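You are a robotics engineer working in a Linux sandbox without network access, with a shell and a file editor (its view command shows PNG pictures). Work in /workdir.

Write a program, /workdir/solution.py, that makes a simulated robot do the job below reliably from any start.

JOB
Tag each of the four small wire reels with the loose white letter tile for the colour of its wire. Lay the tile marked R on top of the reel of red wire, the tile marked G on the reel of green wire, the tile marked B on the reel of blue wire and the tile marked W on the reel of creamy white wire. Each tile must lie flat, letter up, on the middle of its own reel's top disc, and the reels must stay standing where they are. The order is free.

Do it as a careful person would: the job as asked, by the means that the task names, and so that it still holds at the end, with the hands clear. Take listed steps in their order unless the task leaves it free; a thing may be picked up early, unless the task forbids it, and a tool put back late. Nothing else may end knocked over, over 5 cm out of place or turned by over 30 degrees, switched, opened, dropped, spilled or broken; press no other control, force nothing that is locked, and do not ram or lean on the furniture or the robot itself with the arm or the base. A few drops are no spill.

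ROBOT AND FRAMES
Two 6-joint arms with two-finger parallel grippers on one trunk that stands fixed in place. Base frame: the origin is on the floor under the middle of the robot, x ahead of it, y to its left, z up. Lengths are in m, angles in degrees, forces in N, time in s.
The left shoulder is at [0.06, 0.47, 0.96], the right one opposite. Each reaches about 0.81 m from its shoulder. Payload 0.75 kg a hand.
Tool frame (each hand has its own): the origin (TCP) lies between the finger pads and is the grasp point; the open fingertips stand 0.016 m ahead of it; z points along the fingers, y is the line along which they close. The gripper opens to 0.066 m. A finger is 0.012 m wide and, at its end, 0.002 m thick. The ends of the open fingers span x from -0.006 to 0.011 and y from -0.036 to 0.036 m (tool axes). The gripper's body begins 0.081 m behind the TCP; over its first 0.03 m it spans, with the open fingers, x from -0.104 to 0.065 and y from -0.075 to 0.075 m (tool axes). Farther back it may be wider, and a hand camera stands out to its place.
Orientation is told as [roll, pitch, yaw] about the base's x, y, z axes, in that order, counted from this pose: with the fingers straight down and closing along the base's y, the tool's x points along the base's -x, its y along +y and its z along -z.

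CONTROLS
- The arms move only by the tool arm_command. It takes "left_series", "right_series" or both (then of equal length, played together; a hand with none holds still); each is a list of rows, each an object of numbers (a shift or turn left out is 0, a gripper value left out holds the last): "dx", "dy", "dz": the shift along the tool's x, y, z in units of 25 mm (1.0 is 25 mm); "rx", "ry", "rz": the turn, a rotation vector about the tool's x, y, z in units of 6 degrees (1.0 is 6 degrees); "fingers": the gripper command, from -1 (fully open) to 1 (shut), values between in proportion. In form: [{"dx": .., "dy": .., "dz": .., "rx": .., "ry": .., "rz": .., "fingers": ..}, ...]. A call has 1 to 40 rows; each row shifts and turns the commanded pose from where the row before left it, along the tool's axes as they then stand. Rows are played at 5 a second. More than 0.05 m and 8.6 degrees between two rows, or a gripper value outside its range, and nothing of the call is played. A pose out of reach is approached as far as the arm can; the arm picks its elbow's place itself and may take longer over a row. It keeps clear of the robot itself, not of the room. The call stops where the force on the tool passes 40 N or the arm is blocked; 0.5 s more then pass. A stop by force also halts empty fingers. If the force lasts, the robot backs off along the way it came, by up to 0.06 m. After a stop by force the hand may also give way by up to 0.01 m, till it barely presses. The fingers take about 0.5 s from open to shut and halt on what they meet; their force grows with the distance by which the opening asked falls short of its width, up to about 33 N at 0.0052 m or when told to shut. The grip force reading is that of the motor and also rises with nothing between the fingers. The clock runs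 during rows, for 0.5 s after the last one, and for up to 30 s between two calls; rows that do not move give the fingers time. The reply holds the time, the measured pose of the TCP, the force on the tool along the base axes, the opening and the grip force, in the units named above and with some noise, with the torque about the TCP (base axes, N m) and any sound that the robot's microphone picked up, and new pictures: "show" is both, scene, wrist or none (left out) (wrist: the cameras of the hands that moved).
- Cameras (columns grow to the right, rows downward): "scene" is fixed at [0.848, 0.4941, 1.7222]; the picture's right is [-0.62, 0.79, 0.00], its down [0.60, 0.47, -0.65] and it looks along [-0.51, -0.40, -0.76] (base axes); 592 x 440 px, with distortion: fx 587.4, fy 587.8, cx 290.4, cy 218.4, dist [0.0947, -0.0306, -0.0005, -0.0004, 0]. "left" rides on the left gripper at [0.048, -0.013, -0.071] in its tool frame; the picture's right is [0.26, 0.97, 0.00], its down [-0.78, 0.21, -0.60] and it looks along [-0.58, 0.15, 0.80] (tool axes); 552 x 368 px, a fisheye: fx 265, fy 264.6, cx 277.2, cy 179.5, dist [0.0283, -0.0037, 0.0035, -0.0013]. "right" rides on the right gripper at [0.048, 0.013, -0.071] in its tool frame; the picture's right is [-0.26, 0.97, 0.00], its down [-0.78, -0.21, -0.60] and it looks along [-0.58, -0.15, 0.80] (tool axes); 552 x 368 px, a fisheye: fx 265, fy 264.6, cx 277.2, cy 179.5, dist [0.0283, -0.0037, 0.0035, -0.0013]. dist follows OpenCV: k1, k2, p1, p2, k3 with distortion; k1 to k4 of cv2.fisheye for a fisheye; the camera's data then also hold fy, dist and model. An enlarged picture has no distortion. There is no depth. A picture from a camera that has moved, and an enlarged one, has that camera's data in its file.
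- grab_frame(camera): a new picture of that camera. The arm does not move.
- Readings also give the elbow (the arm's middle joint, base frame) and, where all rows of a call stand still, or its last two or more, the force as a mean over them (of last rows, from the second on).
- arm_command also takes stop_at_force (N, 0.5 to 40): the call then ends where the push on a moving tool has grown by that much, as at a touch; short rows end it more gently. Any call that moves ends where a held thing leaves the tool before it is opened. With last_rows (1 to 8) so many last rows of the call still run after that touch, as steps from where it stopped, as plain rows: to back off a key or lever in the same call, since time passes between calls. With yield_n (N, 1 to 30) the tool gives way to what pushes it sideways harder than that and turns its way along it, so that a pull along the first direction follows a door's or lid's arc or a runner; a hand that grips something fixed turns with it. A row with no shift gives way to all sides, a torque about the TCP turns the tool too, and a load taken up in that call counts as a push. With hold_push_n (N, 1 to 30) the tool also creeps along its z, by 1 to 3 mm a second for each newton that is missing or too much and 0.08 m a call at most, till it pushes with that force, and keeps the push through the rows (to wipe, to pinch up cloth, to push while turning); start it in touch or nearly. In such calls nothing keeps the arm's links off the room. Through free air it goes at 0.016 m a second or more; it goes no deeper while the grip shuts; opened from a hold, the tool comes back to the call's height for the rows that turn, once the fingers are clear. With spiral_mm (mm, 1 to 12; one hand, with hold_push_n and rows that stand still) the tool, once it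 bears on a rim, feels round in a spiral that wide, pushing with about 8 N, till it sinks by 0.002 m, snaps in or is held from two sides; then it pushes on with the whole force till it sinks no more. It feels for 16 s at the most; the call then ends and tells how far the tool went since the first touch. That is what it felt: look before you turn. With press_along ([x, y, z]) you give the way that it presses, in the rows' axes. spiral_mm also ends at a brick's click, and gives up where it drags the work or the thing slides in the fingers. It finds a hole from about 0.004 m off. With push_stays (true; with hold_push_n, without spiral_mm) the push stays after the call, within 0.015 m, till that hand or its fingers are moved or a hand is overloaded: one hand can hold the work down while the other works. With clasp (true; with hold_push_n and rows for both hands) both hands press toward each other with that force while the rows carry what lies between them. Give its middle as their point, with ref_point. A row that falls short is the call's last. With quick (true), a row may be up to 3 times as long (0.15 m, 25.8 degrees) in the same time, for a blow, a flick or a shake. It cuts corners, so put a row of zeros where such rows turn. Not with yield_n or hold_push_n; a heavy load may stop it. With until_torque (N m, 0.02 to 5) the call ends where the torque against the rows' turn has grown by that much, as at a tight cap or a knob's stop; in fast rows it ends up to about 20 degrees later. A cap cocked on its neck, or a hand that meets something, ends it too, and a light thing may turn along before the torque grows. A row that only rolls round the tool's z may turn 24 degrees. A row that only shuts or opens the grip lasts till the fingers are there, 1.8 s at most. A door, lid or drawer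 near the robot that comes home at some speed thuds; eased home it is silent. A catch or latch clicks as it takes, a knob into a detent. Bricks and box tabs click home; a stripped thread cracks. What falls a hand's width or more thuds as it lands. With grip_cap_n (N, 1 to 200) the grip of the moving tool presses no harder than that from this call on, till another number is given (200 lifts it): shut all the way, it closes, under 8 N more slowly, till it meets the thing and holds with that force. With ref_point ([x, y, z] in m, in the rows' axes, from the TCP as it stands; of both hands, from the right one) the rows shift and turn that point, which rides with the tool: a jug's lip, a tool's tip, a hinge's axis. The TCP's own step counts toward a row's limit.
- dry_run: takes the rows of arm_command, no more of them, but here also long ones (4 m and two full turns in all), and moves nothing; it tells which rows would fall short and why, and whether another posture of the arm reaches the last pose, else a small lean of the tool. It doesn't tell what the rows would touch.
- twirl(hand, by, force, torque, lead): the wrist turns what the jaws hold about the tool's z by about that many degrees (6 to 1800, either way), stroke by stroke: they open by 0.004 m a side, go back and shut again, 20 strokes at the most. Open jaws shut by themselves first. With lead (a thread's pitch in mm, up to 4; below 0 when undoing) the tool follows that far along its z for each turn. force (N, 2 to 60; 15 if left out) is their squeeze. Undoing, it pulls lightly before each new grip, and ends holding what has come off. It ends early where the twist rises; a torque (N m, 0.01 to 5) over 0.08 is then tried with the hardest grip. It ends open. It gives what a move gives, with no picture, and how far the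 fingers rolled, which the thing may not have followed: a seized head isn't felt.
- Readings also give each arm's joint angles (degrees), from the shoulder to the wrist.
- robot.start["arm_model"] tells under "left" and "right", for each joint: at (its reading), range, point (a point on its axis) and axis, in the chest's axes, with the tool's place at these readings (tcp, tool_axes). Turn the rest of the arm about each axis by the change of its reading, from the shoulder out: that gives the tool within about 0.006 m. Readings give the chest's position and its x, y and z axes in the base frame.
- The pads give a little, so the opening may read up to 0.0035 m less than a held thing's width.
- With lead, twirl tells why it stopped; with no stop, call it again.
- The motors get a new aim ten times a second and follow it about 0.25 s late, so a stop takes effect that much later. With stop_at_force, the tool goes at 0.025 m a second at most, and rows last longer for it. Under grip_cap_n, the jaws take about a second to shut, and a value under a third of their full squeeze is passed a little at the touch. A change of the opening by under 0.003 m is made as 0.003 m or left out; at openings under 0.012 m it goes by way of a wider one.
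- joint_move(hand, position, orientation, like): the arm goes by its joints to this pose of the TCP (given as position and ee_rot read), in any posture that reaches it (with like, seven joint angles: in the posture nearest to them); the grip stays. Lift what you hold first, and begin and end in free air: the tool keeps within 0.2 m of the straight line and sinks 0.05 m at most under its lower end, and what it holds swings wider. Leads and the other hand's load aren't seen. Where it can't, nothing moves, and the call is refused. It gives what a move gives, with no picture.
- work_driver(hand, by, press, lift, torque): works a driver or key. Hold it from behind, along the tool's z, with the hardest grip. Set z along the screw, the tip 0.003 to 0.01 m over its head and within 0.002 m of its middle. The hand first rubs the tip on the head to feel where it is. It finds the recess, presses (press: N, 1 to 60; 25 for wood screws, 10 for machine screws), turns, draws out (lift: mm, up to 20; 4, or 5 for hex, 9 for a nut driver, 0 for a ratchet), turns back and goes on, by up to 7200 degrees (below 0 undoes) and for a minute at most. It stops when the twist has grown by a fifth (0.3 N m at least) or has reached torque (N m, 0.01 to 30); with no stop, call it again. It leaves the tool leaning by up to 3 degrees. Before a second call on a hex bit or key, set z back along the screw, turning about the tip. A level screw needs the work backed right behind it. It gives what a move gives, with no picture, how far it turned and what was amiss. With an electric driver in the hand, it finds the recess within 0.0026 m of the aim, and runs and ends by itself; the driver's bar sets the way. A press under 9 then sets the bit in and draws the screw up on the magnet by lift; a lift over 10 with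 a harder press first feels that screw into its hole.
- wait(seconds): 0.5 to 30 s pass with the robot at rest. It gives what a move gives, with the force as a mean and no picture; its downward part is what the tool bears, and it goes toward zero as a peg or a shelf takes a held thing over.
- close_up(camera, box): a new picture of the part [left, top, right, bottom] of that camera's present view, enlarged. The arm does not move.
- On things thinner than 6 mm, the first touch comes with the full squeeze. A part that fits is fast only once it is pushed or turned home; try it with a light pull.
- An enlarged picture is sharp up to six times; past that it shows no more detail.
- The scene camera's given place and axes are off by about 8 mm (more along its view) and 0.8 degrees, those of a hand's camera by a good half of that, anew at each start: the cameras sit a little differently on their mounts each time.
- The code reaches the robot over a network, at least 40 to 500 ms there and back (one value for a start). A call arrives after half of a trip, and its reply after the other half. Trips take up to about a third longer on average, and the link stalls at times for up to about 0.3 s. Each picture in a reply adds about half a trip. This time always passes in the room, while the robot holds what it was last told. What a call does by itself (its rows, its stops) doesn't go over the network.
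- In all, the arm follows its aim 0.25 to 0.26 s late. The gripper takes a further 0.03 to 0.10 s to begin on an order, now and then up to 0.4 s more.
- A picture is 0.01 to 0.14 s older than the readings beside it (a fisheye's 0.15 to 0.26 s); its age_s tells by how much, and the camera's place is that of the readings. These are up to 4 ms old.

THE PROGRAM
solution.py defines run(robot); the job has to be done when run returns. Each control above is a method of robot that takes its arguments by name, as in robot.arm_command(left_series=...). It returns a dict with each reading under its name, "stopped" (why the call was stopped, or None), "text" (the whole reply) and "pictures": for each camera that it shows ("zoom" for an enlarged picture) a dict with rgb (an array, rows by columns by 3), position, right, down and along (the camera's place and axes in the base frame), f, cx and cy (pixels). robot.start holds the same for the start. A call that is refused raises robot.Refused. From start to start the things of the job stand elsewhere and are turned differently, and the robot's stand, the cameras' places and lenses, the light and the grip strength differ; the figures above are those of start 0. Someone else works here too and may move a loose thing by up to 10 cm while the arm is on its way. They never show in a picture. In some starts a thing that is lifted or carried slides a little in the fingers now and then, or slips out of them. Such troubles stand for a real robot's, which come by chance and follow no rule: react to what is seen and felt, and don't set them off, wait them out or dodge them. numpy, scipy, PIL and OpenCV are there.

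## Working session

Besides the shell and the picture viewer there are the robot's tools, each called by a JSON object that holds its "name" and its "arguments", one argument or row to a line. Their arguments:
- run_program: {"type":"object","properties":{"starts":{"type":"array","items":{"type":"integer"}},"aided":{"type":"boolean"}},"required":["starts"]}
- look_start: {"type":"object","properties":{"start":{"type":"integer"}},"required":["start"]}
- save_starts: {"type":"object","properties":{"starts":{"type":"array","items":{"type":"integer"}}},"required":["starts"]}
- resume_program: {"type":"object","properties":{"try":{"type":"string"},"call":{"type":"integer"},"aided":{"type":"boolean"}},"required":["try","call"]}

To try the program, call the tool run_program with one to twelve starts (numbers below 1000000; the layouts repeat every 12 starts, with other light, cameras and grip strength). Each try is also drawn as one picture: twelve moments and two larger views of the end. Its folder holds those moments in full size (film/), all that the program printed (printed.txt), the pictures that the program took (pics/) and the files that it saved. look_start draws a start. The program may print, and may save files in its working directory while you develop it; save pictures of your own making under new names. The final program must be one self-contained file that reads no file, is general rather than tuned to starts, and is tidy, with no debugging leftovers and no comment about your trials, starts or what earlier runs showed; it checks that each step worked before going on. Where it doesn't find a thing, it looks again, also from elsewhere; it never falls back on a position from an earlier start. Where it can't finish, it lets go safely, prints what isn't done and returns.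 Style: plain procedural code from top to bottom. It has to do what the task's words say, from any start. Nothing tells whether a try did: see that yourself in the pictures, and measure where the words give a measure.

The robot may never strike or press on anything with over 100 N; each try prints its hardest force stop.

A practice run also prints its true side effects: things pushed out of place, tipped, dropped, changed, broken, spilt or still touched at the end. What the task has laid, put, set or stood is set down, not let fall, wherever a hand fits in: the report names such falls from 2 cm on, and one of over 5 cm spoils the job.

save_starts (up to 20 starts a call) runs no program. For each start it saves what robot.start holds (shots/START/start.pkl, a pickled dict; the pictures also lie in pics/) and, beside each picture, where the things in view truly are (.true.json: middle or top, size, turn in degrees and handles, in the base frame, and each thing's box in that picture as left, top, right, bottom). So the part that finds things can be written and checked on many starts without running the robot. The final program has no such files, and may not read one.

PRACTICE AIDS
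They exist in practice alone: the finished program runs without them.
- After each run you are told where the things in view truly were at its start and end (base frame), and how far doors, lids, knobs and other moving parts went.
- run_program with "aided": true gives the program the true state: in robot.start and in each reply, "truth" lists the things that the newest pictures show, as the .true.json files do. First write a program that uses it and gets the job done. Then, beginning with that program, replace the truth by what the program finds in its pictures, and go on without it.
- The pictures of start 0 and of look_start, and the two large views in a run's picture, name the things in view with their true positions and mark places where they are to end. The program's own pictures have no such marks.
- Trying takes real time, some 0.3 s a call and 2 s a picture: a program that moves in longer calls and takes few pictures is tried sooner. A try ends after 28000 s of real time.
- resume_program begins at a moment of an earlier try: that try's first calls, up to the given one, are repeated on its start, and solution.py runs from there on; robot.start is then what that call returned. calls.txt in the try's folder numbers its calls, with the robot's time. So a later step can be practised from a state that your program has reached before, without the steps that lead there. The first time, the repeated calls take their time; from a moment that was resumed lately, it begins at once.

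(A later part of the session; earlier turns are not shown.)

```bash
cd /workdir; cat src/d_move.py src/e_map.py src/f_room.py
```

```text
# ------------------------------------------------------------------ the arms

WRIST_BEHIND, WRIST_REACH = 0.216, 0.598
REST_SLACK = np.array([0.002] * 3 + [0.3 * DEG] * 3)
IN_THE_FINGERS = np.array([0.004, 0.004, 0.002, 0.1, 0.1, 0.1])
HANGING = pose([0, 0, 0.021], turn_by([0, 90 * DEG, 0]))


def upright(x, y, z, yaw=0.0, lean=0.0):
    """A hand pose with the fingers down. With lean, the wrist tips toward its camera's side."""
    return pose([x, y, z], turn_by(UP * yaw) @ turn_by([0, -lean, 0]) @ FINGERS_DOWN)


def yaw_of(hand_pose):
    return heading(-hand_pose[:3, 0])


def lean_of(hand_pose):
    return np.arctan2(-hand_pose[2, 0], -hand_pose[2, 2])


def poses_between(first, second, stride, turn=5 * DEG):
    """Poses along the straight way, the first left out; the wrist turns through straight ahead."""
    yaws = yaw_of(first), yaw_of(second)
    leans = [turn_by(-UP * yaw) @ end[:3, :3] for yaw, end in zip(yaws, (first, second))]
    shift, swing, tip = second[:3, 3] - first[:3, 3], yaws[1] - yaws[0], turn_between(*leans)
    count = int(np.ceil(max(np.linalg.norm(shift) / stride, (abs(swing) + np.linalg.norm(tip)) / turn, 1)))
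    return [pose(first[:3, 3] + share * shift,
                 turn_by(UP * (yaws[0] + share * swing)) @ turn_by(share * tip) @ leans[0])
            for share in np.arange(1, count + 1) / count]


def arm_of(start, side):
    """The six turning joints of an arm and its hand's pose at the start, in the base frame."""
    model = start["arm_model"][side]
    turning = [number for number, (low, high) in enumerate(model["range"]) if high > low]
    chest = pose(start["chest position"], np.transpose(start["chest axes"]))
    tool = pose(model["tcp"], Rotation.from_matrix(np.transpose(model["tool_axes"])).as_matrix())
    return {"turning": turning, "angles": np.array(model["at"])[turning] * DEG,
            "points": outward(chest, np.array(model["point"])[turning]),
            "axes": unit(np.array(model["axis"])[turning] @ chest[:3, :3].T),
            "hand": chest @ tool @ pose([0, 0, TIP_AHEAD])}


def pose_at(arm, joints):
    """The hand's pose at these joint angles, and how it changes with each of them."""
    link, points, axes = np.eye(4), [], []
    for point, axis, angle in zip(arm["points"], arm["axes"], joints - arm["angles"]):
        points.append(outward(link, point))
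        axes.append(link[:3, :3] @ axis)
        turn = turn_by(axis * angle)
        link = link @ pose(point - turn @ point, turn)
    reached = link @ arm["hand"]
    return reached, np.c_[np.cross(axes, reached[:3, 3] - points), axes].T


def joints_for(arm, goal, joints):
    """The joint angles, near the given ones, that bring the hand to a pose or closest to it."""
    for _ in range(12):
        reached, slope = pose_at(arm, joints)
        miss = step_between(reached, goal)
        if abs(miss).max() < 2e-5:
            break
        joints = joints + np.linalg.solve(slope.T @ slope + 2e-4 * np.eye(6), slope.T @ miss)
    return joints


def spare_reach(hand, hand_pose):
    """How much farther the arm could stretch; below 0 where a pose is out of its reach."""
    to_wrist = outward(hand_pose, -UP * WRIST_BEHIND) - hand["arm"]["points"][1]
    if abs(yaw_of(hand_pose)) > 115 * DEG or abs(yaw_of(hand_pose) - heading(to_wrist)) > 150 * DEG:
        return -1.0
    return WRIST_REACH - np.linalg.norm(to_wrist)


def within_reach(hand, hand_pose, spare=0.0):
    """The pose, drawn toward the shoulder on the level till the arm has so much reach to spare."""
    to_wrist = outward(hand_pose, -UP * WRIST_BEHIND) - hand["arm"]["points"][1]
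    excess = np.linalg.norm(to_wrist[:2]) - np.sqrt((WRIST_REACH - spare) ** 2 - to_wrist[2] ** 2)
    return nudged(hand_pose, np.r_[-unit(to_wrist[:2]) * max(excess, 0), 0, 0, 0, 0])


def dead_band(hand):
    """Half of the lag that friction gives each joint; the shoulder's grows with its load."""
    stretch = np.linalg.norm(hand["read"][:2, 3] - hand["arm"]["points"][1, :2])
    return np.array([0.07, 0.33 + 1.6 * stretch, 0.3, 0.05, 0.12, 0.08]) * DEG


def take_readings(hand, reply):
    side = hand["side"]
    axes = Rotation.from_euler("xyz", reply[side + "_ee_rot"], degrees=True).as_matrix() @ FINGERS_DOWN
    hand["read"] = pose(np.array(reply[side + "_position"]) + TIP_AHEAD * axes[:, 2], axes)
    angles = np.array(reply[side + "_joint angles"])[hand["arm"]["turning"]] * DEG
    hand["joints"] = joints_for(hand["arm"], hand["read"], angles)
    hand["opening"] = reply[side + "_gripper_width"]


def new_hand(robot, side):
    """A hand's state.

    "read" is its pose by the motors and "aim" the pose that it was last told. It truly stands
    elsewhere: its joints are off by "offsets", and "rest" is what they leave unexplained.
    "taken up" tells where in its dead band each joint is, from -1 to 1. "lens" is a view of its
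    camera, "mount" the camera's pose on the hand, and "held" that of a tile in the fingers.
    """
    hand = {"robot": robot, "side": side, "arm": arm_of(robot.start, side), "held": None,
            "offsets": np.zeros(6), "rest": np.zeros(6), "taken up": np.zeros(6)}
    take_readings(hand, robot.start)
    hand["aim"] = hand["read"]
    hand["lens"] = view_of(robot.start["pictures"][side])
    hand["mount"] = inverse(hand["read"]) @ hand["lens"]["pose"]
    return hand


def drift_at(hand, joints):
    """The step from the hand's pose by the motors to its true pose, at these joint angles."""
    return hand["rest"] + step_between(*(pose_at(hand["arm"], joints + off)[0] for off in (0, hand["offsets"])))


def true_pose(hand, moment=None):
    """Where the hand is believed to be, now or at the moment of a view."""
    moment = moment or hand
    return nudged(moment["read"], drift_at(hand, moment["joints"]))


def learn_drift(hand, view):
    """Shares out between joints and rest how far a fitted view lies from where it was expected."""
    seen = view["pose"] @ inverse(hand["mount"])
    slope = pose_at(hand["arm"], view["joints"])[1] * DEG
    miss = step_between(true_pose(hand, view), seen)
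    hand["offsets"] += slope.T @ np.linalg.solve(slope @ slope.T + np.diag(REST_SLACK ** 2), miss) * DEG
    hand["rest"] += step_between(view["read"], seen) - drift_at(hand, view["joints"])


def play(hand, aims, opening=None, rest=0, **options):
    """Sends the hand's aim through these poses, a row each, then rests so many rows."""
    robot, to_tcp = hand["robot"], pose([0, 0, -TIP_AHEAD])
    aims = [hand["aim"]] + aims
    aims += aims[-1:] * rest
    rows = []
    for before, after in zip(aims, aims[1:]):
        step = step_between(np.eye(4), inverse(before @ to_tcp) @ after @ to_tcp)
        step = np.round(step / np.repeat([0.025, 6 * DEG], 3), 9)
        rows.append(dict(zip(("dx", "dy", "dz", "rx", "ry", "rz"), step.tolist())))
    if opening is not None:
        rows[0]["fingers"] = float(np.clip(1 - 2 * opening / FULL_OPENING, -1, 1))
    for first in range(0, len(rows), 40):
        try:
            reply = robot.arm_command(**{hand["side"] + "_series": rows[first:first + 40]}, **options)
        except robot.Refused as refusal:
            print("The robot refused a move:", refusal)
            return {"stopped": "refused"}
        take_readings(hand, reply)
        if reply["stopped"]:
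            hand["aim"], hand["taken up"] = hand["read"], np.zeros(6)
            break
        hand["aim"] = aims[min(first + 40, len(rows))]
    return reply


def move(hand, goals, stride=0.02, **options):
    """Moves straight through true poses, in one go. Tells whether the move ran to its end.

    Each joint keeps the lag that it has behind its aim. Where it reverses, its aim first crosses
    its dead band, so that all joints set off together.
    """
    arm, joints, band = hand["arm"], hand["joints"], dead_band(hand)
    lag = joints_for(arm, hand["aim"], joints) - joints - hand["taken up"] * band
    path, aims = [true_pose(hand)], []
    for goal in goals:
        path += poses_between(path[-1], goal, stride)
    for wanted in path[1:]:
        before = joints
        for _ in range(2):
            joints = joints_for(arm, within_reach(hand, nudged(wanted, -drift_at(hand, joints))), joints)
        taken_up = np.clip(hand["taken up"] + (joints - before) / (0.13 * DEG), -1, 1)
        if max(abs(taken_up - hand["taken up"]) * band) > 0.4 * DEG:
            aims += [pose_at(arm, before + lag + taken_up * band)[0]] * 2
        aims.append(pose_at(arm, joints + lag + taken_up * band)[0])
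        hand["taken up"] = taken_up
    return not play(hand, aims, **options)["stopped"]


def creep(hand, goal, leg):
    """Moves to a true pose in short legs, so that each makes up for the error of the last."""
    return all(move(hand, [stop], 0.008) for stop in poses_between(true_pose(hand), goal, leg, 30 * DEG))


def reach_height(hand, goal, within):
    """Moves to a true pose and corrects till its height is right; tells whether it is."""
    for _ in range(5):
        if not move(hand, [goal], 0.006):
            return False
        if abs(true_pose(hand)[2, 3] - goal[2, 3]) < within:
            return True
    return False


def rise_to(hand, goal):
    """Makes sure that the hand is about as high as a true pose, or higher; tells whether it is."""
    for _ in range(5):
        if true_pose(hand)[2, 3] > goal[2, 3] - 0.002:
            return True
        if not move(hand, [goal], 0.006):
            return False
    return False


def holding(hand):
    return abs(hand["opening"] - TILE_WIDTH) < 0.004


def photograph(hand):
    """A picture of the hand's camera, taken at rest."""
    view = view_of(play(hand, [], rest=1, show="wrist")["pictures"][hand["side"]])
    return dict(view, read=hand["read"], joints=hand["joints"])


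def measure_held(view, hand_pose, held):
    """The pose of the tile in the fingers, which may have slid along them or swung between them.

    A tile that shows neither its outline nor its letter is taken to hang straight down.
    """
    for swing, slide in itertools.product((0, 15, -15, 30, -30), (0, 0.01, -0.01, 0.02, -0.02)):
        guess = hand_pose @ pose([0, 0, 0], turn_by([0, swing * DEG, 0])) @ pose([slide, 0, 0]) @ held
        tile = {"kind": "tile", "pose": guess, "slack": IN_THE_FINGERS}
        fit_outlines(view, np.zeros(6), [tile], [0.006, 0.004, 0.003, 0.002, 0.001, 0.0005])
        if well_matched(tile) and tile["match"] > 0.78:
            note("held", tile["match"], swing, slide, step_between(hand_pose @ held, tile["pose"]), np.arccos(min(tile["pose"][2, 2], 1)) / DEG)  # DEBUG
            return inverse(hand_pose) @ tile["pose"]
    note("held", 0, 0, 0, np.zeros(6), read_letter(view, {"pose": hand_pose @ held}, []))  # DEBUG
    return HANGING if read_letter(view, {"pose": hand_pose @ held}, []) in (None, BLANK) else held


def place_view(scene, hand, view):
    """Puts a view where the hand is believed to have been, and measures and masks what it holds."""
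    believed = true_pose(hand, view)
    view.update(pose=believed @ hand["mount"], board=scene["board"])
    hide_fingers(view, believed, hand["opening"])
    if hand["held"] is not None:
        hand["held"] = measure_held(view, believed, hand["held"])
        hide(view, outward(believed @ hand["held"], TILE_POINTS))
    return view


# ------------------------------------------------------------------ the map

def new_scene():
    """What is known of the room.

    It holds tiles and reels by name, each reading of a wire's colour with its place, the board's
    frame, the y at which the light box begins, the things that a whole search did not find, and
    the hand poses at which attempts failed.
    """
    return {"tile": {}, "reel": {}, "colours": [], "board": None, "box": None, "lost": [], "failed": []}


def all_things(scene):
    return [*scene["tile"].values(), *scene["reel"].values()]


def is_seen(scene, kind, name):
    return name in scene[kind] and scene[kind][name]["seen"]


def same_place(first, second, within):
    step = step_between(first["pose"], second["pose"])
    swing = wrapped(step[5], np.pi) * TILE_LENGTH / 2 if first["kind"] == "tile" else 0
    return np.linalg.norm([*step[:3], swing]) < within


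def counterpart(scene, thing):
    """The thing on the map that a sighting stands for, or None."""
    if thing["name"]:
        return scene[thing["kind"]].get(thing["name"])
    return next((known for known in scene[thing["kind"]].values() if same_place(known, thing, 0.012)), None)


def level_change(about, shift_and_turn):
    """The transform that turns about a point and then shifts, on the level."""
    x, y, turn = shift_and_turn
    return flat_pose(about[0] + x, about[1] + y, 0, turn) @ flat_pose(-about[0], -about[1], 0)


def align_to_map(scene, view, things, slack):
    """Shifts and turns a view and its things on the level, so that they agree with the map.

    Things that disagree with the rest have been moved, and get no say.
    """
    eye = view["pose"][:3, 3]
    slopes, misses = [], []
    for thing in things:
        known = counterpart(scene, thing)
        if known:
            x, y, _ = thing["pose"][:3, 3] - eye
            step = step_between(thing["pose"], known["pose"])
            lever = 0.03 if thing["kind"] == "tile" else 0
            slopes.append([[1, 0, -y], [0, 1, x], [0, 0, lever]])
            misses.append([step[0], step[1], lever * wrapped(step[5], np.pi)])
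    if not slopes:
        return
    slopes, misses, change = np.array(slopes), np.array(misses), np.zeros(3)
    prior = np.diag([slack ** -2, slack ** -2, (5 * slack) ** -2])
    for spread in np.geomspace(2.5 * slack, 0.002, 12):
        trust = 1 / (1 + np.sum((misses - slopes @ change) ** 2, axis=1) / spread ** 2) ** 2 * (3 / spread) ** 2
        change = np.linalg.solve(np.einsum("n,nij,nik->jk", trust, slopes, slopes) + prior,
                                 np.einsum("n,nij,ni->j", trust, slopes, misses))
    for body in [view] + things:
        body["pose"] = level_change(eye, change) @ body["pose"]


def usual_colour(scene, reel):
    """Records a reel's colour, and gives the one that was read most often at its place."""
    if reel["name"]:
        scene["colours"].append((reel["name"], reel["pose"]))
    names = [name for name, place in scene["colours"] if distance(place, reel["pose"]) < 0.025]
    return max(names, key=names.count, default=None)


def enter_on_map(scene, view, things):
    """Puts sightings on the map, unless it holds the same place from a much clearer one.

    A tile that lies face down is taken for one that is missing.
    """
    for thing in things:
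        kind = thing["kind"]
        if kind == "reel":
            thing["name"] = usual_colour(scene, thing)
        elif thing["blank"] and not counterpart(scene, thing):
            thing["name"] = next((name for name in NAMES if not is_seen(scene, kind, name)), None)
        known = counterpart(scene, thing)
        away = np.linalg.norm(thing["pose"][:3, 3] - view["pose"][:3, 3])
        thing["quality"] = thing["pinned"] / away ** 2
        unmoved = known and same_place(known, thing, np.clip(0.09 * (away - 0.14), 0.0025, 0.012))
        if unmoved and thing["quality"] < 0.7 * known["quality"]:
            known["seen"] = True
        elif thing["name"] or known:
            if not thing["name"]:
                thing.update(name=known["name"], blank=thing["blank"] or known["blank"])
            thing["seen"] = True
            scene[kind] = {name: other for name, other in scene[kind].items() if not same_place(other, thing, 0.012)}
            scene[kind][thing["name"]] = thing


def take_in(scene, hand, view, slack):
    """Finds the things in a view, learns from them where the hand is, and updates the map."""
    place_view(scene, hand, view)
    things = find_things(view, 4 * slack, all_things(scene))
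    if things:
        align_to_map(scene, view, things, slack)
        learn_drift(hand, view)
        enter_on_map(scene, view, things)
    return things


def anchor_map(scene, sightings):
    """Shifts and turns the map, so that the hands stood about where their motors say."""
    on_map = np.array([(view["pose"] @ inverse(hand["mount"]))[:2, 3] for hand, view in sightings])
    by_motors = np.array([view["read"][:2, 3] for _, view in sightings])
    middle, spokes = on_map.mean(axis=0), on_map - on_map.mean(axis=0)
    turn = np.sum(spokes[:, ::-1] * [-1, 1] * (by_motors - on_map)) / (np.sum(spokes ** 2) + 0.002)
    change = level_change(middle, [*(by_motors - on_map).mean(axis=0), turn])
    for body in all_things(scene) + [view for _, view in sightings]:
        body["pose"] = change @ body["pose"]
    for hand, view in sightings:
        learn_drift(hand, view)


def measure_furniture(scene, views):
    """Finds the board's front edge, and how far to the right the board is free of the light box."""
    xs, ys = np.arange(*SEARCH_X, CELL), np.arange(-0.45, 0.4, CELL)
    layers = [from_above(view, BOARD_Z, xs, ys) for view in views]
    colours = np.array([image for image, _ in layers])
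    valid = np.array([seen & (abs(ys - view["pose"][1, 3]) < 0.2) for (_, seen), view in zip(layers, views)])
    wood = np.clip(colours[..., 1] - 0.6 * colours[..., 2], 0, None) * valid
    rise = np.sum((np.roll(wood, -2, axis=1) - np.roll(wood, 2, axis=1))
                  * (np.roll(valid, -2, axis=1) & np.roll(valid, 2, axis=1)), axis=0)
    rise /= np.maximum(valid.sum(axis=0), 1)

    def along(image, x, slope):
        return map_coordinates(image, [(x + slope * ys - xs[0]) / CELL, np.arange(len(ys))], order=1)

    lines = itertools.product(xs[5:-70], np.arange(-0.04, 0.041, 0.005))
    edge, slope = max(lines, key=lambda line: along(rise, *line)[ys > -0.1].sum())
    scene["board"] = flat_pose(edge, 0, BOARD_Z, -slope)
    warmth = np.max((colours[..., 0] - colours[..., 2]) / (colours.sum(axis=-1) + 60) * valid, axis=0)
    strip = np.median([along(warmth, edge + depth, slope) for depth in np.arange(0.1, 0.13, CELL)], axis=0)
    free = [ys[strip > 0.7 * np.median(strip)].min() + 3 * CELL]
    for reel in scene["reel"].values():
        x, y, _ = inward(scene["board"], reel["pose"][:3, 3])
        free += [y - np.sqrt(REEL_RADIUS ** 2 - max(BOX_FRONT - x, 0) ** 2)] if x > BOX_FRONT - REEL_RADIUS else []
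    scene["box"] = min(free)


# ------------------------------------------------------------------ room for the hand

# The robot's own stand.
STAND_FRONT, STAND_Z = 0.21, 0.84
# The hand's body as blocks: x from and to, half the width, height above the tips from and to.
HAND_BLOCKS = [(-0.033, 0.033, 0.076, 0.089, 0.125), (0.02, 0.068, 0.04, 0.08, 0.125),
               (-0.106, -0.033, 0.028, 0.107, 0.14), (-0.12, 0.045, 0.045, 0.125, 0.22)]
# The gaps that the hand likes to keep.
WANTED_GAP = {"furniture": 0.02, "reel": 0.009, "tile": 0.004}


def block_edges(low, high, spacing=0.015):
    """Points along the twelve edges of a block."""
    corners = np.array(list(itertools.product(*zip(low, high))))
    return np.vstack([np.linspace(first, second, int(np.linalg.norm(second - first) / spacing) + 2)
                      for first, second in itertools.combinations(corners, 2) if np.sum(first != second) == 1])


BODY_POINTS = np.vstack([block_edges((x_from, -half, -top), (x_to, half, -bottom))
                         for x_from, x_to, half, bottom, top in HAND_BLOCKS])
TILE_POINTS = block_edges((-TILE_LENGTH / 2, -TILE_WIDTH / 2, 0), (TILE_LENGTH / 2, TILE_WIDTH / 2, 0), 0.002)


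@functools.lru_cache
def hand_points(opening):
    heights = [*np.arange(0, 0.056, 0.0025), 0.065, 0.075, 0.089]
    sections = [finger_section(height, opening, side) for height in heights for side in (-1, 1)]
    return np.vstack([BODY_POINTS] + [np.linspace(section[:2], section[2:], 5).reshape(-1, 3) for section in sections])


def outside(*overhangs):
    """The distance to a block, from how far a point lies beyond each of its faces; below 0 inside."""
    overhangs = np.array(overhangs)
    return np.linalg.norm(np.maximum(overhangs, 0), axis=0) + np.minimum(overhangs.max(axis=0), 0)


def gap_to(thing, points):
    x, y, z = inward(thing["pose"], points).T
    if thing["kind"] == "reel":
        return outside(np.hypot(x, y) - REEL_RADIUS, z - REEL_HEIGHT)
    return outside(abs(x) - TILE_LENGTH / 2, abs(y) - TILE_WIDTH / 2, z - TILE_THICK)


def furniture_gap(scene, points):
    x, y, z = inward(scene["board"], points).T
    gaps = [outside(front - x, z - height) for front, height in PIANO_STEPS]
    gaps += [outside(BOX_FRONT - x, y - scene["box"], z - BOX_HEIGHT),
             outside(points[:, 0] - STAND_FRONT, points[:, 2] - STAND_Z)]
    return np.min(gaps)


def room(scene, hand_poses, opening, spared=()):
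    """The least gap around the hand at these poses, as a share of the wanted one, 1 at the most."""
    points = np.vstack([outward(hand_pose, hand_points(opening)) for hand_pose in hand_poses])
    shares = [1, furniture_gap(scene, points) / WANTED_GAP["furniture"]]
    low = points[points[:, 2] < TOP_Z + 0.02]
    shares += [gap_to(thing, low).min() / WANTED_GAP[thing["kind"]] for thing in all_things(scene)
               if len(low) and not any(thing is other for other in spared)]
    return min(shares)
```

```bash
cd /workdir; cat src/g_plan.py
```

```text
# ------------------------------------------------------------------ planning

CARRY_GAP = 0.008
RELEASE_OPENING = 0.046
LEAST_ROOM = 0.25
SLIDE_COST, SECOND_SLIDE_COST = 4.0, 20.0


def reel_under(scene, tile):
    """The reel that a tile lies on, or None."""
    if tile["pose"][2, 3] < TOP_Z - 0.01:
        return None
    return min(scene["reel"].values(), key=lambda reel: distance(reel["pose"], tile["pose"]), default=None)


def at_height(hand_pose, z):
    return raised(hand_pose, z - hand_pose[2, 3])


def reach_cost(hand, hand_poses):
    spare = min(spare_reach(hand, hand_pose) for hand_pose in hand_poses)
    return np.inf if spare < 0.005 else 3 * max(1 - spare / 0.05, 0) ** 2


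def room_cost(share):
    return np.inf if share < LEAST_ROOM else 20 * (1 - share) ** 2


def failure_cost(scene, hand_pose):
    """Grows with each failed attempt at a similar pose, so that another way gets its turn."""
    steps = [step_between(failed, hand_pose) / np.repeat([0.02, 20 * DEG], 3) for failed in scene["failed"]]
    return sum(1.5 * np.exp(-step @ step) for step in steps)


def sight_cost(scene, hand, hand_pose, opening, tile):
    """Grows where, on the way down to a pose, the camera shows too little of a tile to steer by."""
    counts = []
    for above in (hand_pose, raised(hand_pose, 0.05)):
        view = dict(hand["lens"], pose=above @ hand["mount"], board=scene["board"],
                    hidden=np.zeros_like(hand["lens"]["hidden"]))
        hide_fingers(view, above, opening)
        on_an_end = abs(outline(view, tile, scene["reel"].values())[0][:, 0]) > 0.03
        counts += [np.sum(on_an_end), np.sum(~on_an_end)]
    return np.interp(min(counts), (5, 10, 16), (20, 3, 0)) if min(counts) >= 5 else np.inf


def grasps_on(tile):
    """Hand poses that pinch a tile across its width, each with its opening and a cost."""
    leans, shifts = ((0, 6, 12), [0]) if tile["blank"] else (range(-6, 31, 6), np.arange(-3, 4) * 0.007)
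    for way, lean, shift in itertools.product((0, np.pi), np.array(leans) * DEG, shifts):
        yaw = wrapped(heading(tile["pose"][:3, 0]) + way)
        x, y, z = outward(tile["pose"], np.array([shift, 0, 0]))
        cost = ((lean - 4 * DEG) / (12 * DEG)) ** 2 + (shift / 0.014) ** 2 + (yaw / (80 * DEG)) ** 2
        for opening, tightness in ((0.044, 0), (0.040, 0.7), (0.037, 2.5)):
            yield upright(x, y, z + TIP_HALF_WIDTH * abs(np.sin(lean)), yaw, lean), opening, cost + tightness


def lowest_point(hand_pose, held):
    """The height of the lowest point of the fingertips and the tile between them."""
    return min(outward(hand_pose @ held, TILE_POINTS)[:, 2].min(),
               hand_pose[2, 3] - TIP_HALF_WIDTH * abs(hand_pose[2, 0]))


def hangs(hand_pose, held):
    return (hand_pose @ held)[2, 2] < np.cos(45 * DEG)


def over_reel(axes, held, reel, gap):
    """The hand pose with these axes that holds a tile over a reel's middle, with this gap."""
    x, y, _ = reel["pose"][:3, 3] - axes @ held[:3, 3]
    return pose([x, y, TOP_Z + gap - lowest_point(pose([0, 0, 0], axes), held)], axes)


def plan_placing(scene, hand, start, held, reel, spared):
    """The hand pose that sets a held tile on its reel, as level as may be, and its cost; or None."""
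    best = None, np.inf
    if hangs(start, held):
        return best
    normal = (start @ held)[:3, 2]
    tilt = unit(np.cross(normal, UP)) * np.arccos(min(normal[2], 1))
    options = [((swing / 60) ** 2 + 4 * (1 - levelling), swing * DEG, levelling) for swing in range(-150, 151, 15)
               for levelling in ((1, 0.75, 0.5, 0.25, 0) if np.linalg.norm(tilt) > 3 * DEG else (1,))]
    for cost, swing, levelling in sorted(options):
        if cost >= best[1]:
            break
        goal = over_reel(turn_by(UP * swing) @ turn_by(levelling * tilt) @ start[:3, :3], held, reel, 0)
        cost += (yaw_of(goal) / (80 * DEG)) ** 2 + reach_cost(hand, [goal, raised(goal, 0.03)])
        cost += 10 * (abs(lean_of(goal) - 10 * DEG) > 26 * DEG)
        if cost < best[1]:
            way = poses_between(*(at_height(end, TOP_Z + CARRY_GAP) for end in (start, goal)), 0.03, 20 * DEG)
            cost += room_cost(room(scene, [goal], RELEASE_OPENING, [reel, *spared]))
            cost += room_cost(room(scene, way, 0.034, all_things(scene)))
            best = min(best, (goal, cost), key=lambda option: option[1])
    return best


def swing_at_piano(scene, hand, grasp):
    """Hand poses that set a held tile's far end against the piano's front and swing it down."""
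    y = 0.22 if hand["side"] == "left" else scene["box"] + 0.13
    angles, leans = np.linspace(0, 80 * DEG, 9), np.linspace(lean_of(grasp), 48 * DEG, 9)
    return [scene["board"] @ upright(PIANO_FRONT + 0.002 - TILE_LENGTH / 2 * np.cos(angle), y,
                                     0.068 + TILE_LENGTH / 2 * np.sin(angle), 0, lean)
            for angle, lean in zip(angles, leans)]


def plan_transfer(scene, hands, tile):
    """The best way to take a tile and set it on its reel, or turn it over if it lies face down; or None."""
    best = {"cost": np.inf}
    spared = [tile, reel_under(scene, tile)]
    lifting_cost = room_cost(max(headroom(scene, tile, shift) for shift in ways_to_back_off(scene, tile)))
    for grasp, opening, cost in sorted(grasps_on(tile), key=lambda option: option[2]):
        cost += lifting_cost
        if cost >= best["cost"]:
            break
        tips = inward(scene["board"], outward(grasp, np.array([[0, -0.02, 0], [0, 0.02, 0]])))
        cost += np.interp(tips[:, 0].min(), (0, 0.012), (12, 0)) + failure_cost(scene, grasp)
        cost += room_cost(room(scene, [grasp, raised(grasp, 0.02)], opening, spared))
        for hand in hands:
            total = cost + reach_cost(hand, [grasp, raised(grasp, 0.06)])
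            if total < best["cost"]:
                total += sight_cost(scene, hand, grasp, opening, tile)
            if tile["blank"]:
                total += reach_cost(hand, swing_at_piano(scene, hand, grasp))
            elif total < best["cost"]:
                held = inverse(grasp) @ tile["pose"]
                total += plan_placing(scene, hand, grasp, held, scene["reel"][tile["name"]], [tile])[1]
            if total < best["cost"]:
                best = {"cost": total, "hand": hand, "tile": tile, "pose": grasp, "opening": opening, "shift": None}
    return best if best["cost"] < np.inf else None


def shifts_around(lengths, count):
    return [length * np.array([np.cos(angle), np.sin(angle), 0, 0, 0, 0])
            for length in lengths for angle in np.arange(count) * 2 * np.pi / count]


def tile_gaps(scene, tile, shift):
    """The gaps between a shifted tile and each other thing on its level."""
    points = outward(nudged(tile["pose"], shift), TILE_POINTS)
    return np.array([gap_to(other, points * [1, 1, 0] + UP * other["pose"][2, 3]).min()
                     if other is not tile and abs(other["pose"][2, 3] - tile["pose"][2, 3]) < 0.01 else 1.0
                     for other in all_things(scene)])


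def slides_freely(scene, tile, shift):
    """Whether a tile can slide that way without pushing anything or leaving the board."""
    allowed = np.minimum(tile_gaps(scene, tile, np.zeros(6)) - 0.0003, 0.002)
    steps = np.linspace(0, 1, int(np.linalg.norm(shift) / 0.006) + 2)[1:]
    before, after = (outward(nudged(tile["pose"], share * shift), TILE_POINTS) for share in (0, 1))
    return (inward(scene["board"], after)[:, 0].min() > min(inward(scene["board"], before)[:, 0].min(), 0.004) - 0.001
            and furniture_gap(scene, after) > min(furniture_gap(scene, before), 0.003) - 0.001
            and all(np.all(tile_gaps(scene, tile, share * shift) > allowed) for share in steps))


def headroom(scene, tile, shift):
    """How far a shifted tile lies clear of the piano's overhang, as a share of the wanted gap, 1 at the most."""
    depth = inward(scene["board"], outward(nudged(tile["pose"], shift), TILE_POINTS))[:, 0].max()
    return min((PIANO_FRONT - depth) / 0.01, 1)


def ways_to_back_off(scene, tile):
    """The short level shifts that a pinched tile can make before it rises; the first is none."""
    yield np.zeros(6)
    yield from (shift for shift in shifts_around((0.004, 0.008, 0.013), 12) if slides_freely(scene, tile, shift))


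def plan_backing_off(scene, tile, grasp):
    """The shift after which a pinched tile rises clear of the reels' top discs and of the piano."""
    is_reel = np.array([thing["kind"] == "reel" for thing in all_things(scene)])
    spared = [tile, reel_under(scene, tile)]

    def cost(shift):
        shares = [tile_gaps(scene, tile, shift)[is_reel].min() / WANTED_GAP["reel"], headroom(scene, tile, shift),
                  room(scene, [nudged(grasp, shift)], TILE_WIDTH, spared)]
        return sum(20 * (1 - min(share, 1)) ** 2 for share in shares) + np.linalg.norm(shift) / 0.006

    return min(ways_to_back_off(scene, tile), key=cost)


def press_poses(scene, tile):
    """Hand poses that set the shut fingers' near corner on a tile, each with a cost."""
    alongs, acrosses = (0, 0.012, -0.012, 0.022, -0.022, 0.028, -0.028), (0, 0.008, -0.008, 0.013, -0.013)
    for along, across in itertools.product(alongs, acrosses):
        spot = outward(tile["pose"], np.array([along, across, TILE_THICK]))
        depth = inward(scene["board"], spot)[0]
        if depth > PIANO_FRONT - 0.008:
            continue
        for yaw, lean, roll in itertools.product(np.arange(-90, 91, 22.5), range(4, 45, 8), (0, 16, -16)):
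            cost = (along / 0.025) ** 2 + (across / 0.008) ** 2 + 4 * (depth < 0.012) + 2 * (abs(along) > 0.025)
            cost += (yaw / 80) ** 2 + (lean / 24) ** 2 + (roll / 10) ** 2
            rolled = upright(*spot, yaw * DEG, lean * DEG) @ pose([0, 0, 0], turn_by([roll * DEG, 0, 0]))
            yield rolled @ pose([-TIP_HALF_WIDTH, 0, 0]), cost


def presses_on(scene, hands, tile):
    """The 60 easiest ways to press on a tile, the easiest first."""
    presses = []
    for press, cost in sorted(press_poses(scene, tile), key=lambda option: option[1]):
        bound = presses[-1]["least"] if len(presses) == 60 else np.inf
        if cost >= bound:
            break
        cost, crowding = cost + failure_cost(scene, press), room_cost(room(scene, [press], 0.0, [tile]))
        for hand in hands:
            least = cost + crowding + reach_cost(hand, [press])
            sight = sight_cost(scene, hand, press, 0.0, tile) if least < bound else np.inf
            if sight < np.inf:
                presses.append({"cost": cost + sight, "least": least + sight, "hand": hand, "tile": tile,
                                "pose": press, "opening": 0.0})
        presses = sorted(presses, key=lambda press: press["least"])[:60]
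    return presses


def plan_press(scene, presses, shift):
    """The best of these presses for sliding their tile by a shift, or None."""
    best = {"cost": np.inf}
    for press in presses:
        if press["least"] >= best["cost"]:
            break
        way = [press["pose"]] + poses_between(press["pose"], nudged(press["pose"], shift), 0.02)
        cost = press["cost"] + reach_cost(press["hand"], way + [raised(press["pose"], 0.06)])
        cost += room_cost(room(scene, way, 0.0, [press["tile"]]))
        if cost < best["cost"]:
            best = dict(press, cost=cost, shift=shift)
    return best if best["cost"] < np.inf else None


def after_slide(scene, tile, shift):
    """The scene and the tile as they will be after a slide."""
    moved = dict(tile, pose=nudged(tile["pose"], shift))
    return dict(scene, tile={**scene["tile"], tile["name"]: moved}), moved


def free_shifts(scene, tile):
    """The shifts that a tile can make, each with a rough cost, the most promising first."""
    options = []
    for shift in shifts_around((0.012, 0.024, 0.036, 0.05, 0.07, 0.09), 16):
        if slides_freely(scene, tile, shift):
            x, y, z = tile["pose"][:3, 3] + shift[:3]
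            yaw = wrapped(heading(tile["pose"][:3, 0]), np.pi)
            share = max(room(scene, [upright(x, y, z, yaw, lean * DEG)], 0.044, [tile]) for lean in (6, 16))
            cost = 20 * (1 - share) ** 2 + 20 * (1 - headroom(scene, tile, shift)) ** 2
            options.append((cost + np.linalg.norm(shift) / 0.03, shift))
    return sorted(options, key=lambda option: option[0])


def plan_slide(scene, hands, tile):
    """The best way to slide a tile to where it is easier to take, or None.

    Where one slide is not enough, it is the first of two.
    """
    if reel_under(scene, tile):
        return None
    presses = presses_on(scene, hands, tile)
    slides = (plan_press(scene, presses, shift) for _, shift in free_shifts(scene, tile))
    slides, again = itertools.tee(slide for slide in slides if slide)

    def taking_cost(slide):
        later, moved = after_slide(scene, tile, slide["shift"])
        return (plan_transfer(later, hands, moved) or {"cost": np.inf})["cost"]

    def sliding_on_cost(slide):
        shifts = free_shifts(*after_slide(scene, tile, slide["shift"]))
        return SECOND_SLIDE_COST + (shifts[0][0] if shifts else np.inf)

    for options, cost_after in ((itertools.islice(slides, 6), taking_cost), (again, sliding_on_cost)):
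        plans = [dict(slide, cost=SLIDE_COST + slide["cost"] + np.linalg.norm(slide["shift"]) / 0.03
                      + cost_after(slide)) for slide in options]
        if any(plan["cost"] < np.inf for plan in plans):
            return min(plans, key=lambda plan: plan["cost"])
    return None


def choose_plan(scene, hands, tiles):
    """The easiest transfer of one of these tiles, or a slide where that is easier; or None."""
    plans = [plan for plan in (plan_transfer(scene, hands, tile) for tile in tiles) if plan]
    if all(plan["cost"] > SLIDE_COST + 1 for plan in plans):
        plans += [plan for plan in (plan_slide(scene, hands, tile) for tile in tiles) if plan]
    return min(plans, key=lambda plan: plan["cost"], default=None)
```

```bash
cd /workdir; cat src/h_act.py; cat my/dbg.py; cat my/t23.py
```

```text
# ------------------------------------------------------------------ looking

PARKED = {"left": upright(0.26, 0.40, 0.96), "right": upright(0.26, -0.36, 0.96)}
SURVEY_YS = {"left": (0.34, 0.27, 0.17, 0.09), "right": (-0.03, -0.10, -0.19, -0.27)}
SURVEY_YAW = {"left": -15 * DEG, "right": 15 * DEG}


def go_to(scene, hand, goal, **options):
    """Travels above the reels to a true pose, by the lowest way that keeps clear of the furniture."""
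    start = true_pose(hand)
    ways = []
    for z in (TOP_Z + 0.025, 0.83, 0.88, 0.96):
        z = max(z, start[2, 3], goal[2, 3])
        ways.append([within_reach(hand, at_height(end, z), 0.01) for end in (start, goal)])

    def room_on(way):
        return round(room(scene, poses_between(*way, 0.025, 15 * DEG), FULL_OPENING), 1)

    way = max(ways, key=room_on) if scene["board"] is not None else ways[0]
    return move(hand, way + [goal], **options)


def park(scene, hand):
    if distance(true_pose(hand), PARKED[hand["side"]]) > 0.03:
        go_to(scene, hand, PARKED[hand["side"]])


def make_way_for(scene, hands, hand):
    for other in hands:
        if other is not hand:
            park(scene, other)


def look(scene, hand):
    return take_in(scene, hand, photograph(hand), 0.005)


def track(scene, hand, target):
    """Measures the hand's pose against one thing.

    Tells whether that thing, the reels near it and the tile in the fingers stayed put.
    """
    held = hand["held"]
    view = place_view(scene, hand, photograph(hand))
    swung = held is not None and np.linalg.norm(step_between(held, hand["held"])[3:]) > 5 * DEG
    near = [other for other in all_things(scene) if other is not target and other["seen"]
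            and distance(other["pose"], target["pose"]) < 0.13]
    things = [dict(target, slack=np.zeros(6))] + [dict(other, slack=ON_THE_LEVEL / 8) for other in near]
    fit_outlines(view, np.array([0.003] * 3 + [1 * DEG] * 3), things, [0.004, 0.003, 0.002, 0.001, 0.001])
    note("track", " ".join("%s%s:%.2f/%d/%d" % (t["kind"][0], t["name"], t["match"], t["pinned"], t["shown"]) for t in things), step_between(true_pose(hand), view["pose"] @ inverse(hand["mount"])))  # DEBUG
    target["seen"] = well_matched(things[0], 4)
    for known, fitted in zip(near, things[1:]):
        known["seen"] = known["kind"] == "tile" or fitted["shown"] < 40 or fitted["match"] > 0.3
    if target["seen"]:
        learn_drift(hand, view)
    return all(thing["seen"] for thing in [target] + near) and not swung


def survey(scene, hands):
    """Finds each camera's place on its hand and makes a first map. Tells whether that worked."""
    for hand in hands:
        park(scene, hand)
    sightings = []
    for hand in hands:
        side, views, mount = hand["side"], [], None
        for xs in ((0.26, 0.33, 0.27, 0.34), (0.30, 0.24, 0.31, 0.25)):
            for x, y in zip(xs, SURVEY_YS[side]):
                move(hand, [upright(x, y, 0.90, SURVEY_YAW[side])], opening=FULL_OPENING)
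                views.append(photograph(hand))
            mount = find_mount(views, hand["mount"], hand["opening"])
            if mount is not None:
                break
        park(scene, hand)
        if mount is None:
            return False
        note("mount", side, step_between(hand["mount"], mount))  # DEBUG
        hand["mount"] = mount
        for view in views:
            if take_in(scene, hand, view, 0.015):
                sightings.append((hand, view))
                anchor_map(scene, sightings)
    if sightings:
        measure_furniture(scene, [view for _, view in sightings])
    return bool(sightings)


def look_around(scene, hands):
    """Looks from one place after another till every tile and reel has been seen or is given up."""
    def behind(thing):
        return upright(thing["pose"][0, 3] - 0.06, thing["pose"][1, 3], 0.86)

    edge = scene["board"][0, 3]
    places = [upright(edge + depth, y, z, 0, lean * DEG) for y in np.arange(-0.26, 0.45, 0.07)
              for depth, z, lean in ((-0.02, 0.89, 0), (0.04, 0.89, 0), (0.02, 0.80, 15))]
    places += [behind(thing) for thing in all_things(scene) if not thing["seen"]]
    places = [place for place in places if room(scene, [place], FULL_OPENING) > 0.7]
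    scene["lost"] = [key for key in scene["lost"] if not is_seen(scene, *key)]
    while True:
        sought = [(kind, name) for name in "WBGR" for kind in ("reel", "tile")
                  if not is_seen(scene, kind, name) and (kind, name) not in scene["lost"]]
        if not (sought and places):
            scene["lost"] += sought
            return
        kind, name = sought[0]
        if name in scene[kind]:
            places.sort(key=lambda place: distance(place, behind(scene[kind][name])))
        place = places.pop(0)
        hand = max(hands, key=lambda hand: spare_reach(hand, place))
        make_way_for(scene, hands, hand)
        go_to(scene, hand, within_reach(hand, place, 0.03), opening=FULL_OPENING)
        look(scene, hand)


def viewpoint(hand_pose):
    """A pose above and behind one at a tile, from which the camera shows the tile whole."""
    back = unit(hand_pose[:3, 0] * [1, 1, 0])
    return nudged(hand_pose, np.r_[0.068 * UP + back * (0.018 - 0.06 * hand_pose[2, 0]), 0, 0, 0])


def inspect(scene, hand, hand_pose, opening):
    """Takes a close look at what lies at a pose."""
    closest = viewpoint(hand_pose)
    goal = closest if room(scene, [closest], opening) > 0.6 else raised(hand_pose, 0.068)
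    go_to(scene, hand, within_reach(hand, goal, 0.01), opening=opening)
    look(scene, hand)


# ------------------------------------------------------------------ handling tiles

GRIP_FORCE = 12


def touch_down(scene, hand, tile, goal, leeway):
    """Lowers the fingertips onto a pose at a tile, correcting on the way. Tells whether they got there."""
    def step_to(height, stride):
        arrived = move(hand, [raised(goal, height)], stride) and track(scene, hand, tile)
        note("down", height, step_between(goal, true_pose(hand)), hand["force"])  # DEBUG
        return arrived and true_pose(hand)[2, 3] - goal[2, 3] < 1.2 * max(height, 0) + 0.007

    if not all(step_to(height, 0.006) for height in (0.052, 0.035, 0.02, 0.01, 0.004)):
        return False
    for _ in range(4):
        if abs(inward(goal, true_pose(hand)[:3, 3])[1]) > leeway and not step_to(0.003, 0.003):
            return False
    for depth in (0.0025, 0.0015, 0.0015):
        if not step_to(-depth, 0.003):
            return False
        if true_pose(hand)[2, 3] < goal[2, 3] + 0.0005:
            return True
    return False


def let_go(hand, opening):
    """Opens the fingers and rises straight up, clear of the reels."""
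    play(hand, [], opening=opening, rest=3)
    hand["held"] = None
    here = true_pose(hand)
    if here[2, 3] < TOP_Z + 0.02:
        rise_to(hand, raised(here, 0.008))
        creep(hand, at_height(here, TOP_Z + 0.028), 0.025)


def slide(scene, plan):
    """Presses the shut fingers on a tile and draws it along the board. Tells whether it moved along."""
    hand, tile, press = plan["hand"], plan["tile"], plan["pose"]
    play(hand, [], opening=0.0, rest=6, grip_cap_n=GRIP_FORCE)
    if touch_down(scene, hand, tile, press, 0.002):
        play(hand, [raised(hand["aim"], -0.004)])
        creep(hand, raised(nudged(press, plan["shift"]), -0.0015), 0.013)
        note("slid", step_between(nudged(press, plan["shift"]), true_pose(hand)), hand["force"])  # DEBUG
    end = true_pose(hand)
    let_go(hand, 0.0)
    tile["seen"] = False
    inspect(scene, hand, end, 0.05)
    return distance(scene["tile"].get(tile["name"], tile)["pose"], tile["pose"]) > np.linalg.norm(plan["shift"]) / 2


def carry_height(hand, hand_pose):
    """The pose at which both the fingertips and the held tile pass over the reels."""
    return raised(hand_pose, TOP_Z + CARRY_GAP - lowest_point(hand_pose, hand["held"]))


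def pinch(hand):
    """Shuts the fingers, easing off the ground where that holds them back. Tells whether they hold a tile."""
    play(hand, [], opening=0.0, rest=7, grip_cap_n=GRIP_FORCE)
    for _ in range(3):
        note("shut", hand["opening"])  # DEBUG
        if hand["opening"] > TILE_WIDTH + 0.0015:
            play(hand, [raised(hand["aim"], 0.002)], opening=0.0, rest=5, grip_cap_n=GRIP_FORCE + 6)
    return holding(hand)


def pick_up(scene, plan, clear):
    """Pinches a tile, draws it to a pose clear of what is around it, and lifts it. Tells whether the hand has it."""
    hand, tile, grasp = plan["hand"], plan["tile"], plan["pose"]
    if not (touch_down(scene, hand, tile, grasp, (plan["opening"] - TILE_WIDTH) / 2 - 0.0015) and pinch(hand)):
        return False
    hand["held"] = inverse(grasp) @ tile["pose"]
    hand["held"][0, 3] += inward(true_pose(hand), grasp[:3, 3])[0]
    del scene["tile"][tile["name"]]
    if distance(grasp, clear) > 0.001 and not move(hand, [raised(clear, 0.001)], 0.003):
        return False
    return (reach_height(hand, raised(clear, 0.012), 0.006)
            and creep(hand, carry_height(hand, clear), 0.02) and holding(hand))


def lower_onto(scene, hand, reel, axes):
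    """Centres the held tile just above a reel and lowers it. Tells whether it got there.

    The fingertips stop just short of the disc, since the reel would slide along with them.
    A tile that hangs askew goes down till the disc has swung it nearly level.
    """
    for _ in range(5):
        if not (move(hand, [over_reel(axes, hand["held"], reel, 0.006)], 0.003) and track(scene, hand, reel)):
            return False
        note("set", step_between(over_reel(axes, hand["held"], reel, 0), true_pose(hand)), hand["held"][:3, 3])  # DEBUG
        if distance(true_pose(hand) @ hand["held"], reel["pose"]) < 0.002:
            break
    goal = over_reel(axes, hand["held"], reel, 0.0025)
    goal = raised(goal, min(TOP_Z + 0.01 - (goal @ hand["held"])[2, 3], 0))
    for _ in range(3):
        if not move(hand, [goal], 0.002):
            return False
        note("set down", step_between(raised(goal, -0.0025), true_pose(hand)), hand["force"])  # DEBUG
        if true_pose(hand)[2, 3] < goal[2, 3] + 0.0015:
            break
    return holding(hand)


def lay_on_reel(scene, hand, name):
    """Carries the held tile onto its reel; plans anew where the reel moves or the tile turns in the fingers."""
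    for _ in range(4):
        if not (holding(hand) and rise_to(hand, carry_height(hand, true_pose(hand)))):
            return False
        look(scene, hand)
        reel, start = scene["reel"].get(name), true_pose(hand)
        goal = plan_placing(scene, hand, start, hand["held"], reel, [])[0] if is_seen(scene, "reel", name) else None
        if goal is None:
            return False
        z = max(carry_height(hand, end)[2, 3] for end in (start, goal))
        if (rise_to(hand, at_height(start, z)) and creep(hand, at_height(goal, z), 0.025)
                and track(scene, hand, reel) and lower_onto(scene, hand, reel, goal[:3, :3])):
            return True
    return False


def turn_over(scene, hand, place):
    """Swings the held tile past the upright against the piano, and tips it over onto its place on the board."""
    swing, back = swing_at_piano(scene, hand, place), np.array([-0.02, 0, 0, 0, 0, 0])
    if not go_to(scene, hand, nudged(swing[0], back)):
        return
    look(scene, hand)
    if hangs(true_pose(hand), hand["held"]) or not (creep(hand, swing[0], 0.01) and move(hand, swing[1:], 0.003)):
        return
    note("swung", step_between(swing[-1], true_pose(hand)), hand["force"])  # DEBUG
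    hand["held"] = HANGING
    ahead = -unit(place[:3, 0] * [1, 1, 0])
    landing = [nudged(place, np.r_[ahead * (np.cos(angle) - 1) + UP * np.sin(angle), 0, 0, 0] * TILE_LENGTH / 2)
               for angle in np.linspace(65, 10, 6) * DEG]
    if move(hand, [nudged(swing[-1], back)], 0.006) and go_to(scene, hand, raised(landing[0], 0.06)):
        look(scene, hand)
        if holding(hand) and creep(hand, landing[0], 0.02):
            move(hand, landing[1:], 0.003)


def put_back(hand, place):
    """Lowers the held tile onto the place from which it was lifted."""
    if distance(true_pose(hand), place) > 0.015:
        rise_to(hand, carry_height(hand, true_pose(hand)))
        creep(hand, carry_height(hand, place), 0.025)
    creep(hand, raised(place, 0.004), 0.015)
    reach_height(hand, raised(place, 0.0005), 0.0015)


def transfer(scene, plan):
    """Takes a tile and lays it on its reel, or else sets it down again, face up. Tells whether it is on its reel."""
    hand, tile = plan["hand"], plan["tile"]
    name, placed = tile["name"], False
    clear = nudged(plan["pose"], plan_backing_off(scene, tile, plan["pose"]))
    if pick_up(scene, plan, clear):
        if tile["blank"]:
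            turn_over(scene, hand, clear)
        else:
            placed = lay_on_reel(scene, hand, name)
    note("placed", placed, hand["opening"])  # DEBUG
    if not placed and hand["held"] is not None and holding(hand):
        put_back(hand, clear)
    end = true_pose(hand)
    last = tile["pose"] if hand["held"] is None else end @ hand["held"]
    lies = flat_pose(*last[:2, 3], TOP_Z if placed else tile["pose"][2, 3], heading(last[:3, 0]))
    scene["tile"][name] = dict(tile, pose=lies, seen=False, blank=False, quality=0)
    let_go(hand, RELEASE_OPENING if placed else plan["opening"])
    inspect(scene, hand, end, 0.05)
    return is_tagged(scene, name)


# ------------------------------------------------------------------ the job

def is_tagged(scene, name):
    tile, reel = scene["tile"].get(name), scene["reel"].get(name)
    return (is_seen(scene, "tile", name) and is_seen(scene, "reel", name) and reel_under(scene, tile) is reel
            and distance(tile["pose"], reel["pose"]) < 0.005 and not tile["blank"])


def waiting(scene, names):
    """Those of the named tiles that have been found, like their reels, but do not lie on them yet."""
    return [scene["tile"][name] for name in names
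            if is_seen(scene, "tile", name) and is_seen(scene, "reel", name) and not is_tagged(scene, name)]


def do_next_step(scene, hands):
    """Works on one tile that is not on its reel yet. Tells whether there was anything to do."""
    draft = choose_plan(scene, hands, waiting(scene, NAMES))
    if draft is None:
        return False
    hand = draft["hand"]
    make_way_for(scene, hands, hand)
    draft["tile"]["seen"] = False
    inspect(scene, hand, draft["pose"], draft["opening"] or 0.05)
    plan = choose_plan(scene, [hand], waiting(scene, [draft["tile"]["name"]]))
    note("plan", draft["tile"]["name"], hand["side"], draft["cost"], plan and (plan["cost"], yaw_of(plan["pose"]) / DEG, lean_of(plan["pose"]) / DEG, plan["opening"], plan["shift"]))  # DEBUG
    if plan is None:
        scene["failed"].append(draft["pose"])
    elif same_place(plan["tile"], draft["tile"], 0.015):
        go_to(scene, hand, raised(plan["pose"], 0.068), opening=plan["opening"], grip_cap_n=GRIP_FORCE)
        if not (transfer if plan["shift"] is None else slide)(scene, plan):
            scene["failed"].append(plan["pose"])
    return True


def tag_reels(scene, hands):
    checked = False
    for _ in range(30):
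        look_around(scene, hands)
        note_map(scene, hands)  # DEBUG
        if do_next_step(scene, hands):
            checked = False
        elif checked:
            return
        else:
            for thing in all_things(scene):
                thing["seen"] = False
            scene["lost"], checked = [], True


def run(robot):
    hands = [new_hand(robot, side) for side in ("left", "right")]
    scene = new_scene()
    if survey(scene, hands):
        tag_reels(scene, hands)
    for hand in hands:
        let_go(hand, RELEASE_OPENING)
        park(scene, hand)
    missing = [name for name in NAMES if not is_tagged(scene, name)]
    print("Not on their reels: tiles " + ", ".join(missing) if missing else "All four reels are tagged.")


import pickle
LOG = open("log.txt", "w", buffering=1)
CALLS = [0]
def fmt(v):
    if isinstance(v, np.ndarray) and v.shape == (6,): return str((v * [1e3, 1e3, 1e3, 1 / DEG, 1 / DEG, 1 / DEG]).round(1).tolist())
    if isinstance(v, np.ndarray): return str(v.round(4).tolist())
    if isinstance(v, float): return "%.4g" % v
    if isinstance(v, tuple): return "(" + " ".join(map(fmt, v)) + ")"
    return str(v)
def note(*a): print("#%d" % CALLS[0], *map(fmt, a), file=LOG)
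def note_map(scene, hands):
    note("MAP", *["%s%s%s(%.3f,%.3f%s)" % (t["kind"][0], t["name"], "" if t["seen"] else "?", *t["pose"][:2, 3], ",%.0f%s" % (heading(t["pose"][:3, 0]) / DEG, "^" * int(t["pose"][2, 3] > .75) + "_" * int(t["blank"])) if t["kind"] == "tile" else "") for t in all_things(scene)], "edge %.3f box %.3f" % (scene["board"][0, 3], scene["box"]))
_play, _take_readings, _take_in, _place_view = play, take_readings, take_in, place_view
def take_readings(hand, reply):
    _take_readings(hand, reply); hand["force"] = np.array(reply[hand["side"] + "_force"])
def play(hand, aims, opening=None, rest=0, **options):
    r = _play(hand, aims, opening, rest, **options); CALLS[0] += (len(aims) + rest + 39) // 40
    if r["stopped"]: note("STOPPED", r["stopped"], "|", r.get("text","")[:300].replace("\n", " "), hand["opening"])
    elif "sound" in r or "heard" in r["text"] or "thud" in r["text"]: note("SOUND", r["text"][-200:].replace("\n", " "))
    return r
def take_in(scene, hand, view, slack):
    T = _take_in(scene, hand, view, slack)
    note("look", hand["side"], " ".join("%s%s%s:%.2f/%d" % (t["kind"][0], t["name"], "^" * int(t["pose"][2, 3] > .75) + "_" * int(t["blank"]), t["match"], t["pinned"]) for t in T), drift_at(hand, view["joints"]), str((hand["offsets"] / DEG).round(1).tolist()))
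    return T
def place_view(scene, hand, view):
    pickle.dump(dict(read=view["read"], drift=drift_at(hand, view["joints"]), **{k: hand[k] for k in ("side", "mount", "held", "opening")}), open("state%03d.pkl" % CALLS[0], "wb"))
    return _place_view(scene, hand, view)
_run = run
def run(robot):
    if "left" not in robot.start.get("pictures", {}) or "right" not in robot.start["pictures"]:
        r = robot.arm_command(left_series=[{}], right_series=[{}], show="both")
        robot.start["pictures"] = r["pictures"]
    _run(robot)
exec(open('/workdir/my/lib.py').read())
import re
N=[]
_rl=read_letter
def read_letter(view,tile,reels):
    local = np.array([(x, y, TILE_THICK) for x in np.linspace(-0.027, 0.027, 46) for y in np.linspace(-0.0135, 0.0135, 24)])
    points = outward(tile["pose"], local); pixels = project(view, points); seen = in_sight(view, pixels) & ~screened(view, points, reels)
    r=_rl(view,tile,reels)
    if seen.mean()>=.6:
        sh=np.linalg.qr(local[seen])[0]; v=unit(sample(view['blue'],pixels[seen])); N.append((r,np.linalg.norm(v-sh@(sh.T@v))))
    return r
rng=np.random.default_rng(int(sys.argv[1])); t0=time.time(); n=0
for d in sorted(glob.glob(sys.argv[2])):
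    R=replay(d); L=open(d+'/log.txt').read(); edge=float(re.search(r'edge ([\d.]+)',L).group(1))
    calls=[int(c) for c in re.findall(r'#(\d+) look',L) if int(c) in R and int(c)>21]
    for c in rng.choice(calls,min(int(sys.argv[3]),len(calls)),replace=False):
        s,v,H=load(R[c]); v['board']=flat_pose(edge,0,BOARD_Z)
        if s['held'] is not None: continue
        T=find_things(v,.02,[]); n+=1
        for t in T:
            if t['blank']: print(d,c,'BLANK',t['pose'][:3,3].round(3),round(t['match'],2),int(t['pinned']))
print(n,time.time()-t0)
for k in set(r for r,_ in N): print(k,np.percentile([x for r,x in N if r==k],[0,5,50,100]).round(3),sum(r==k for r,_ in N))
```

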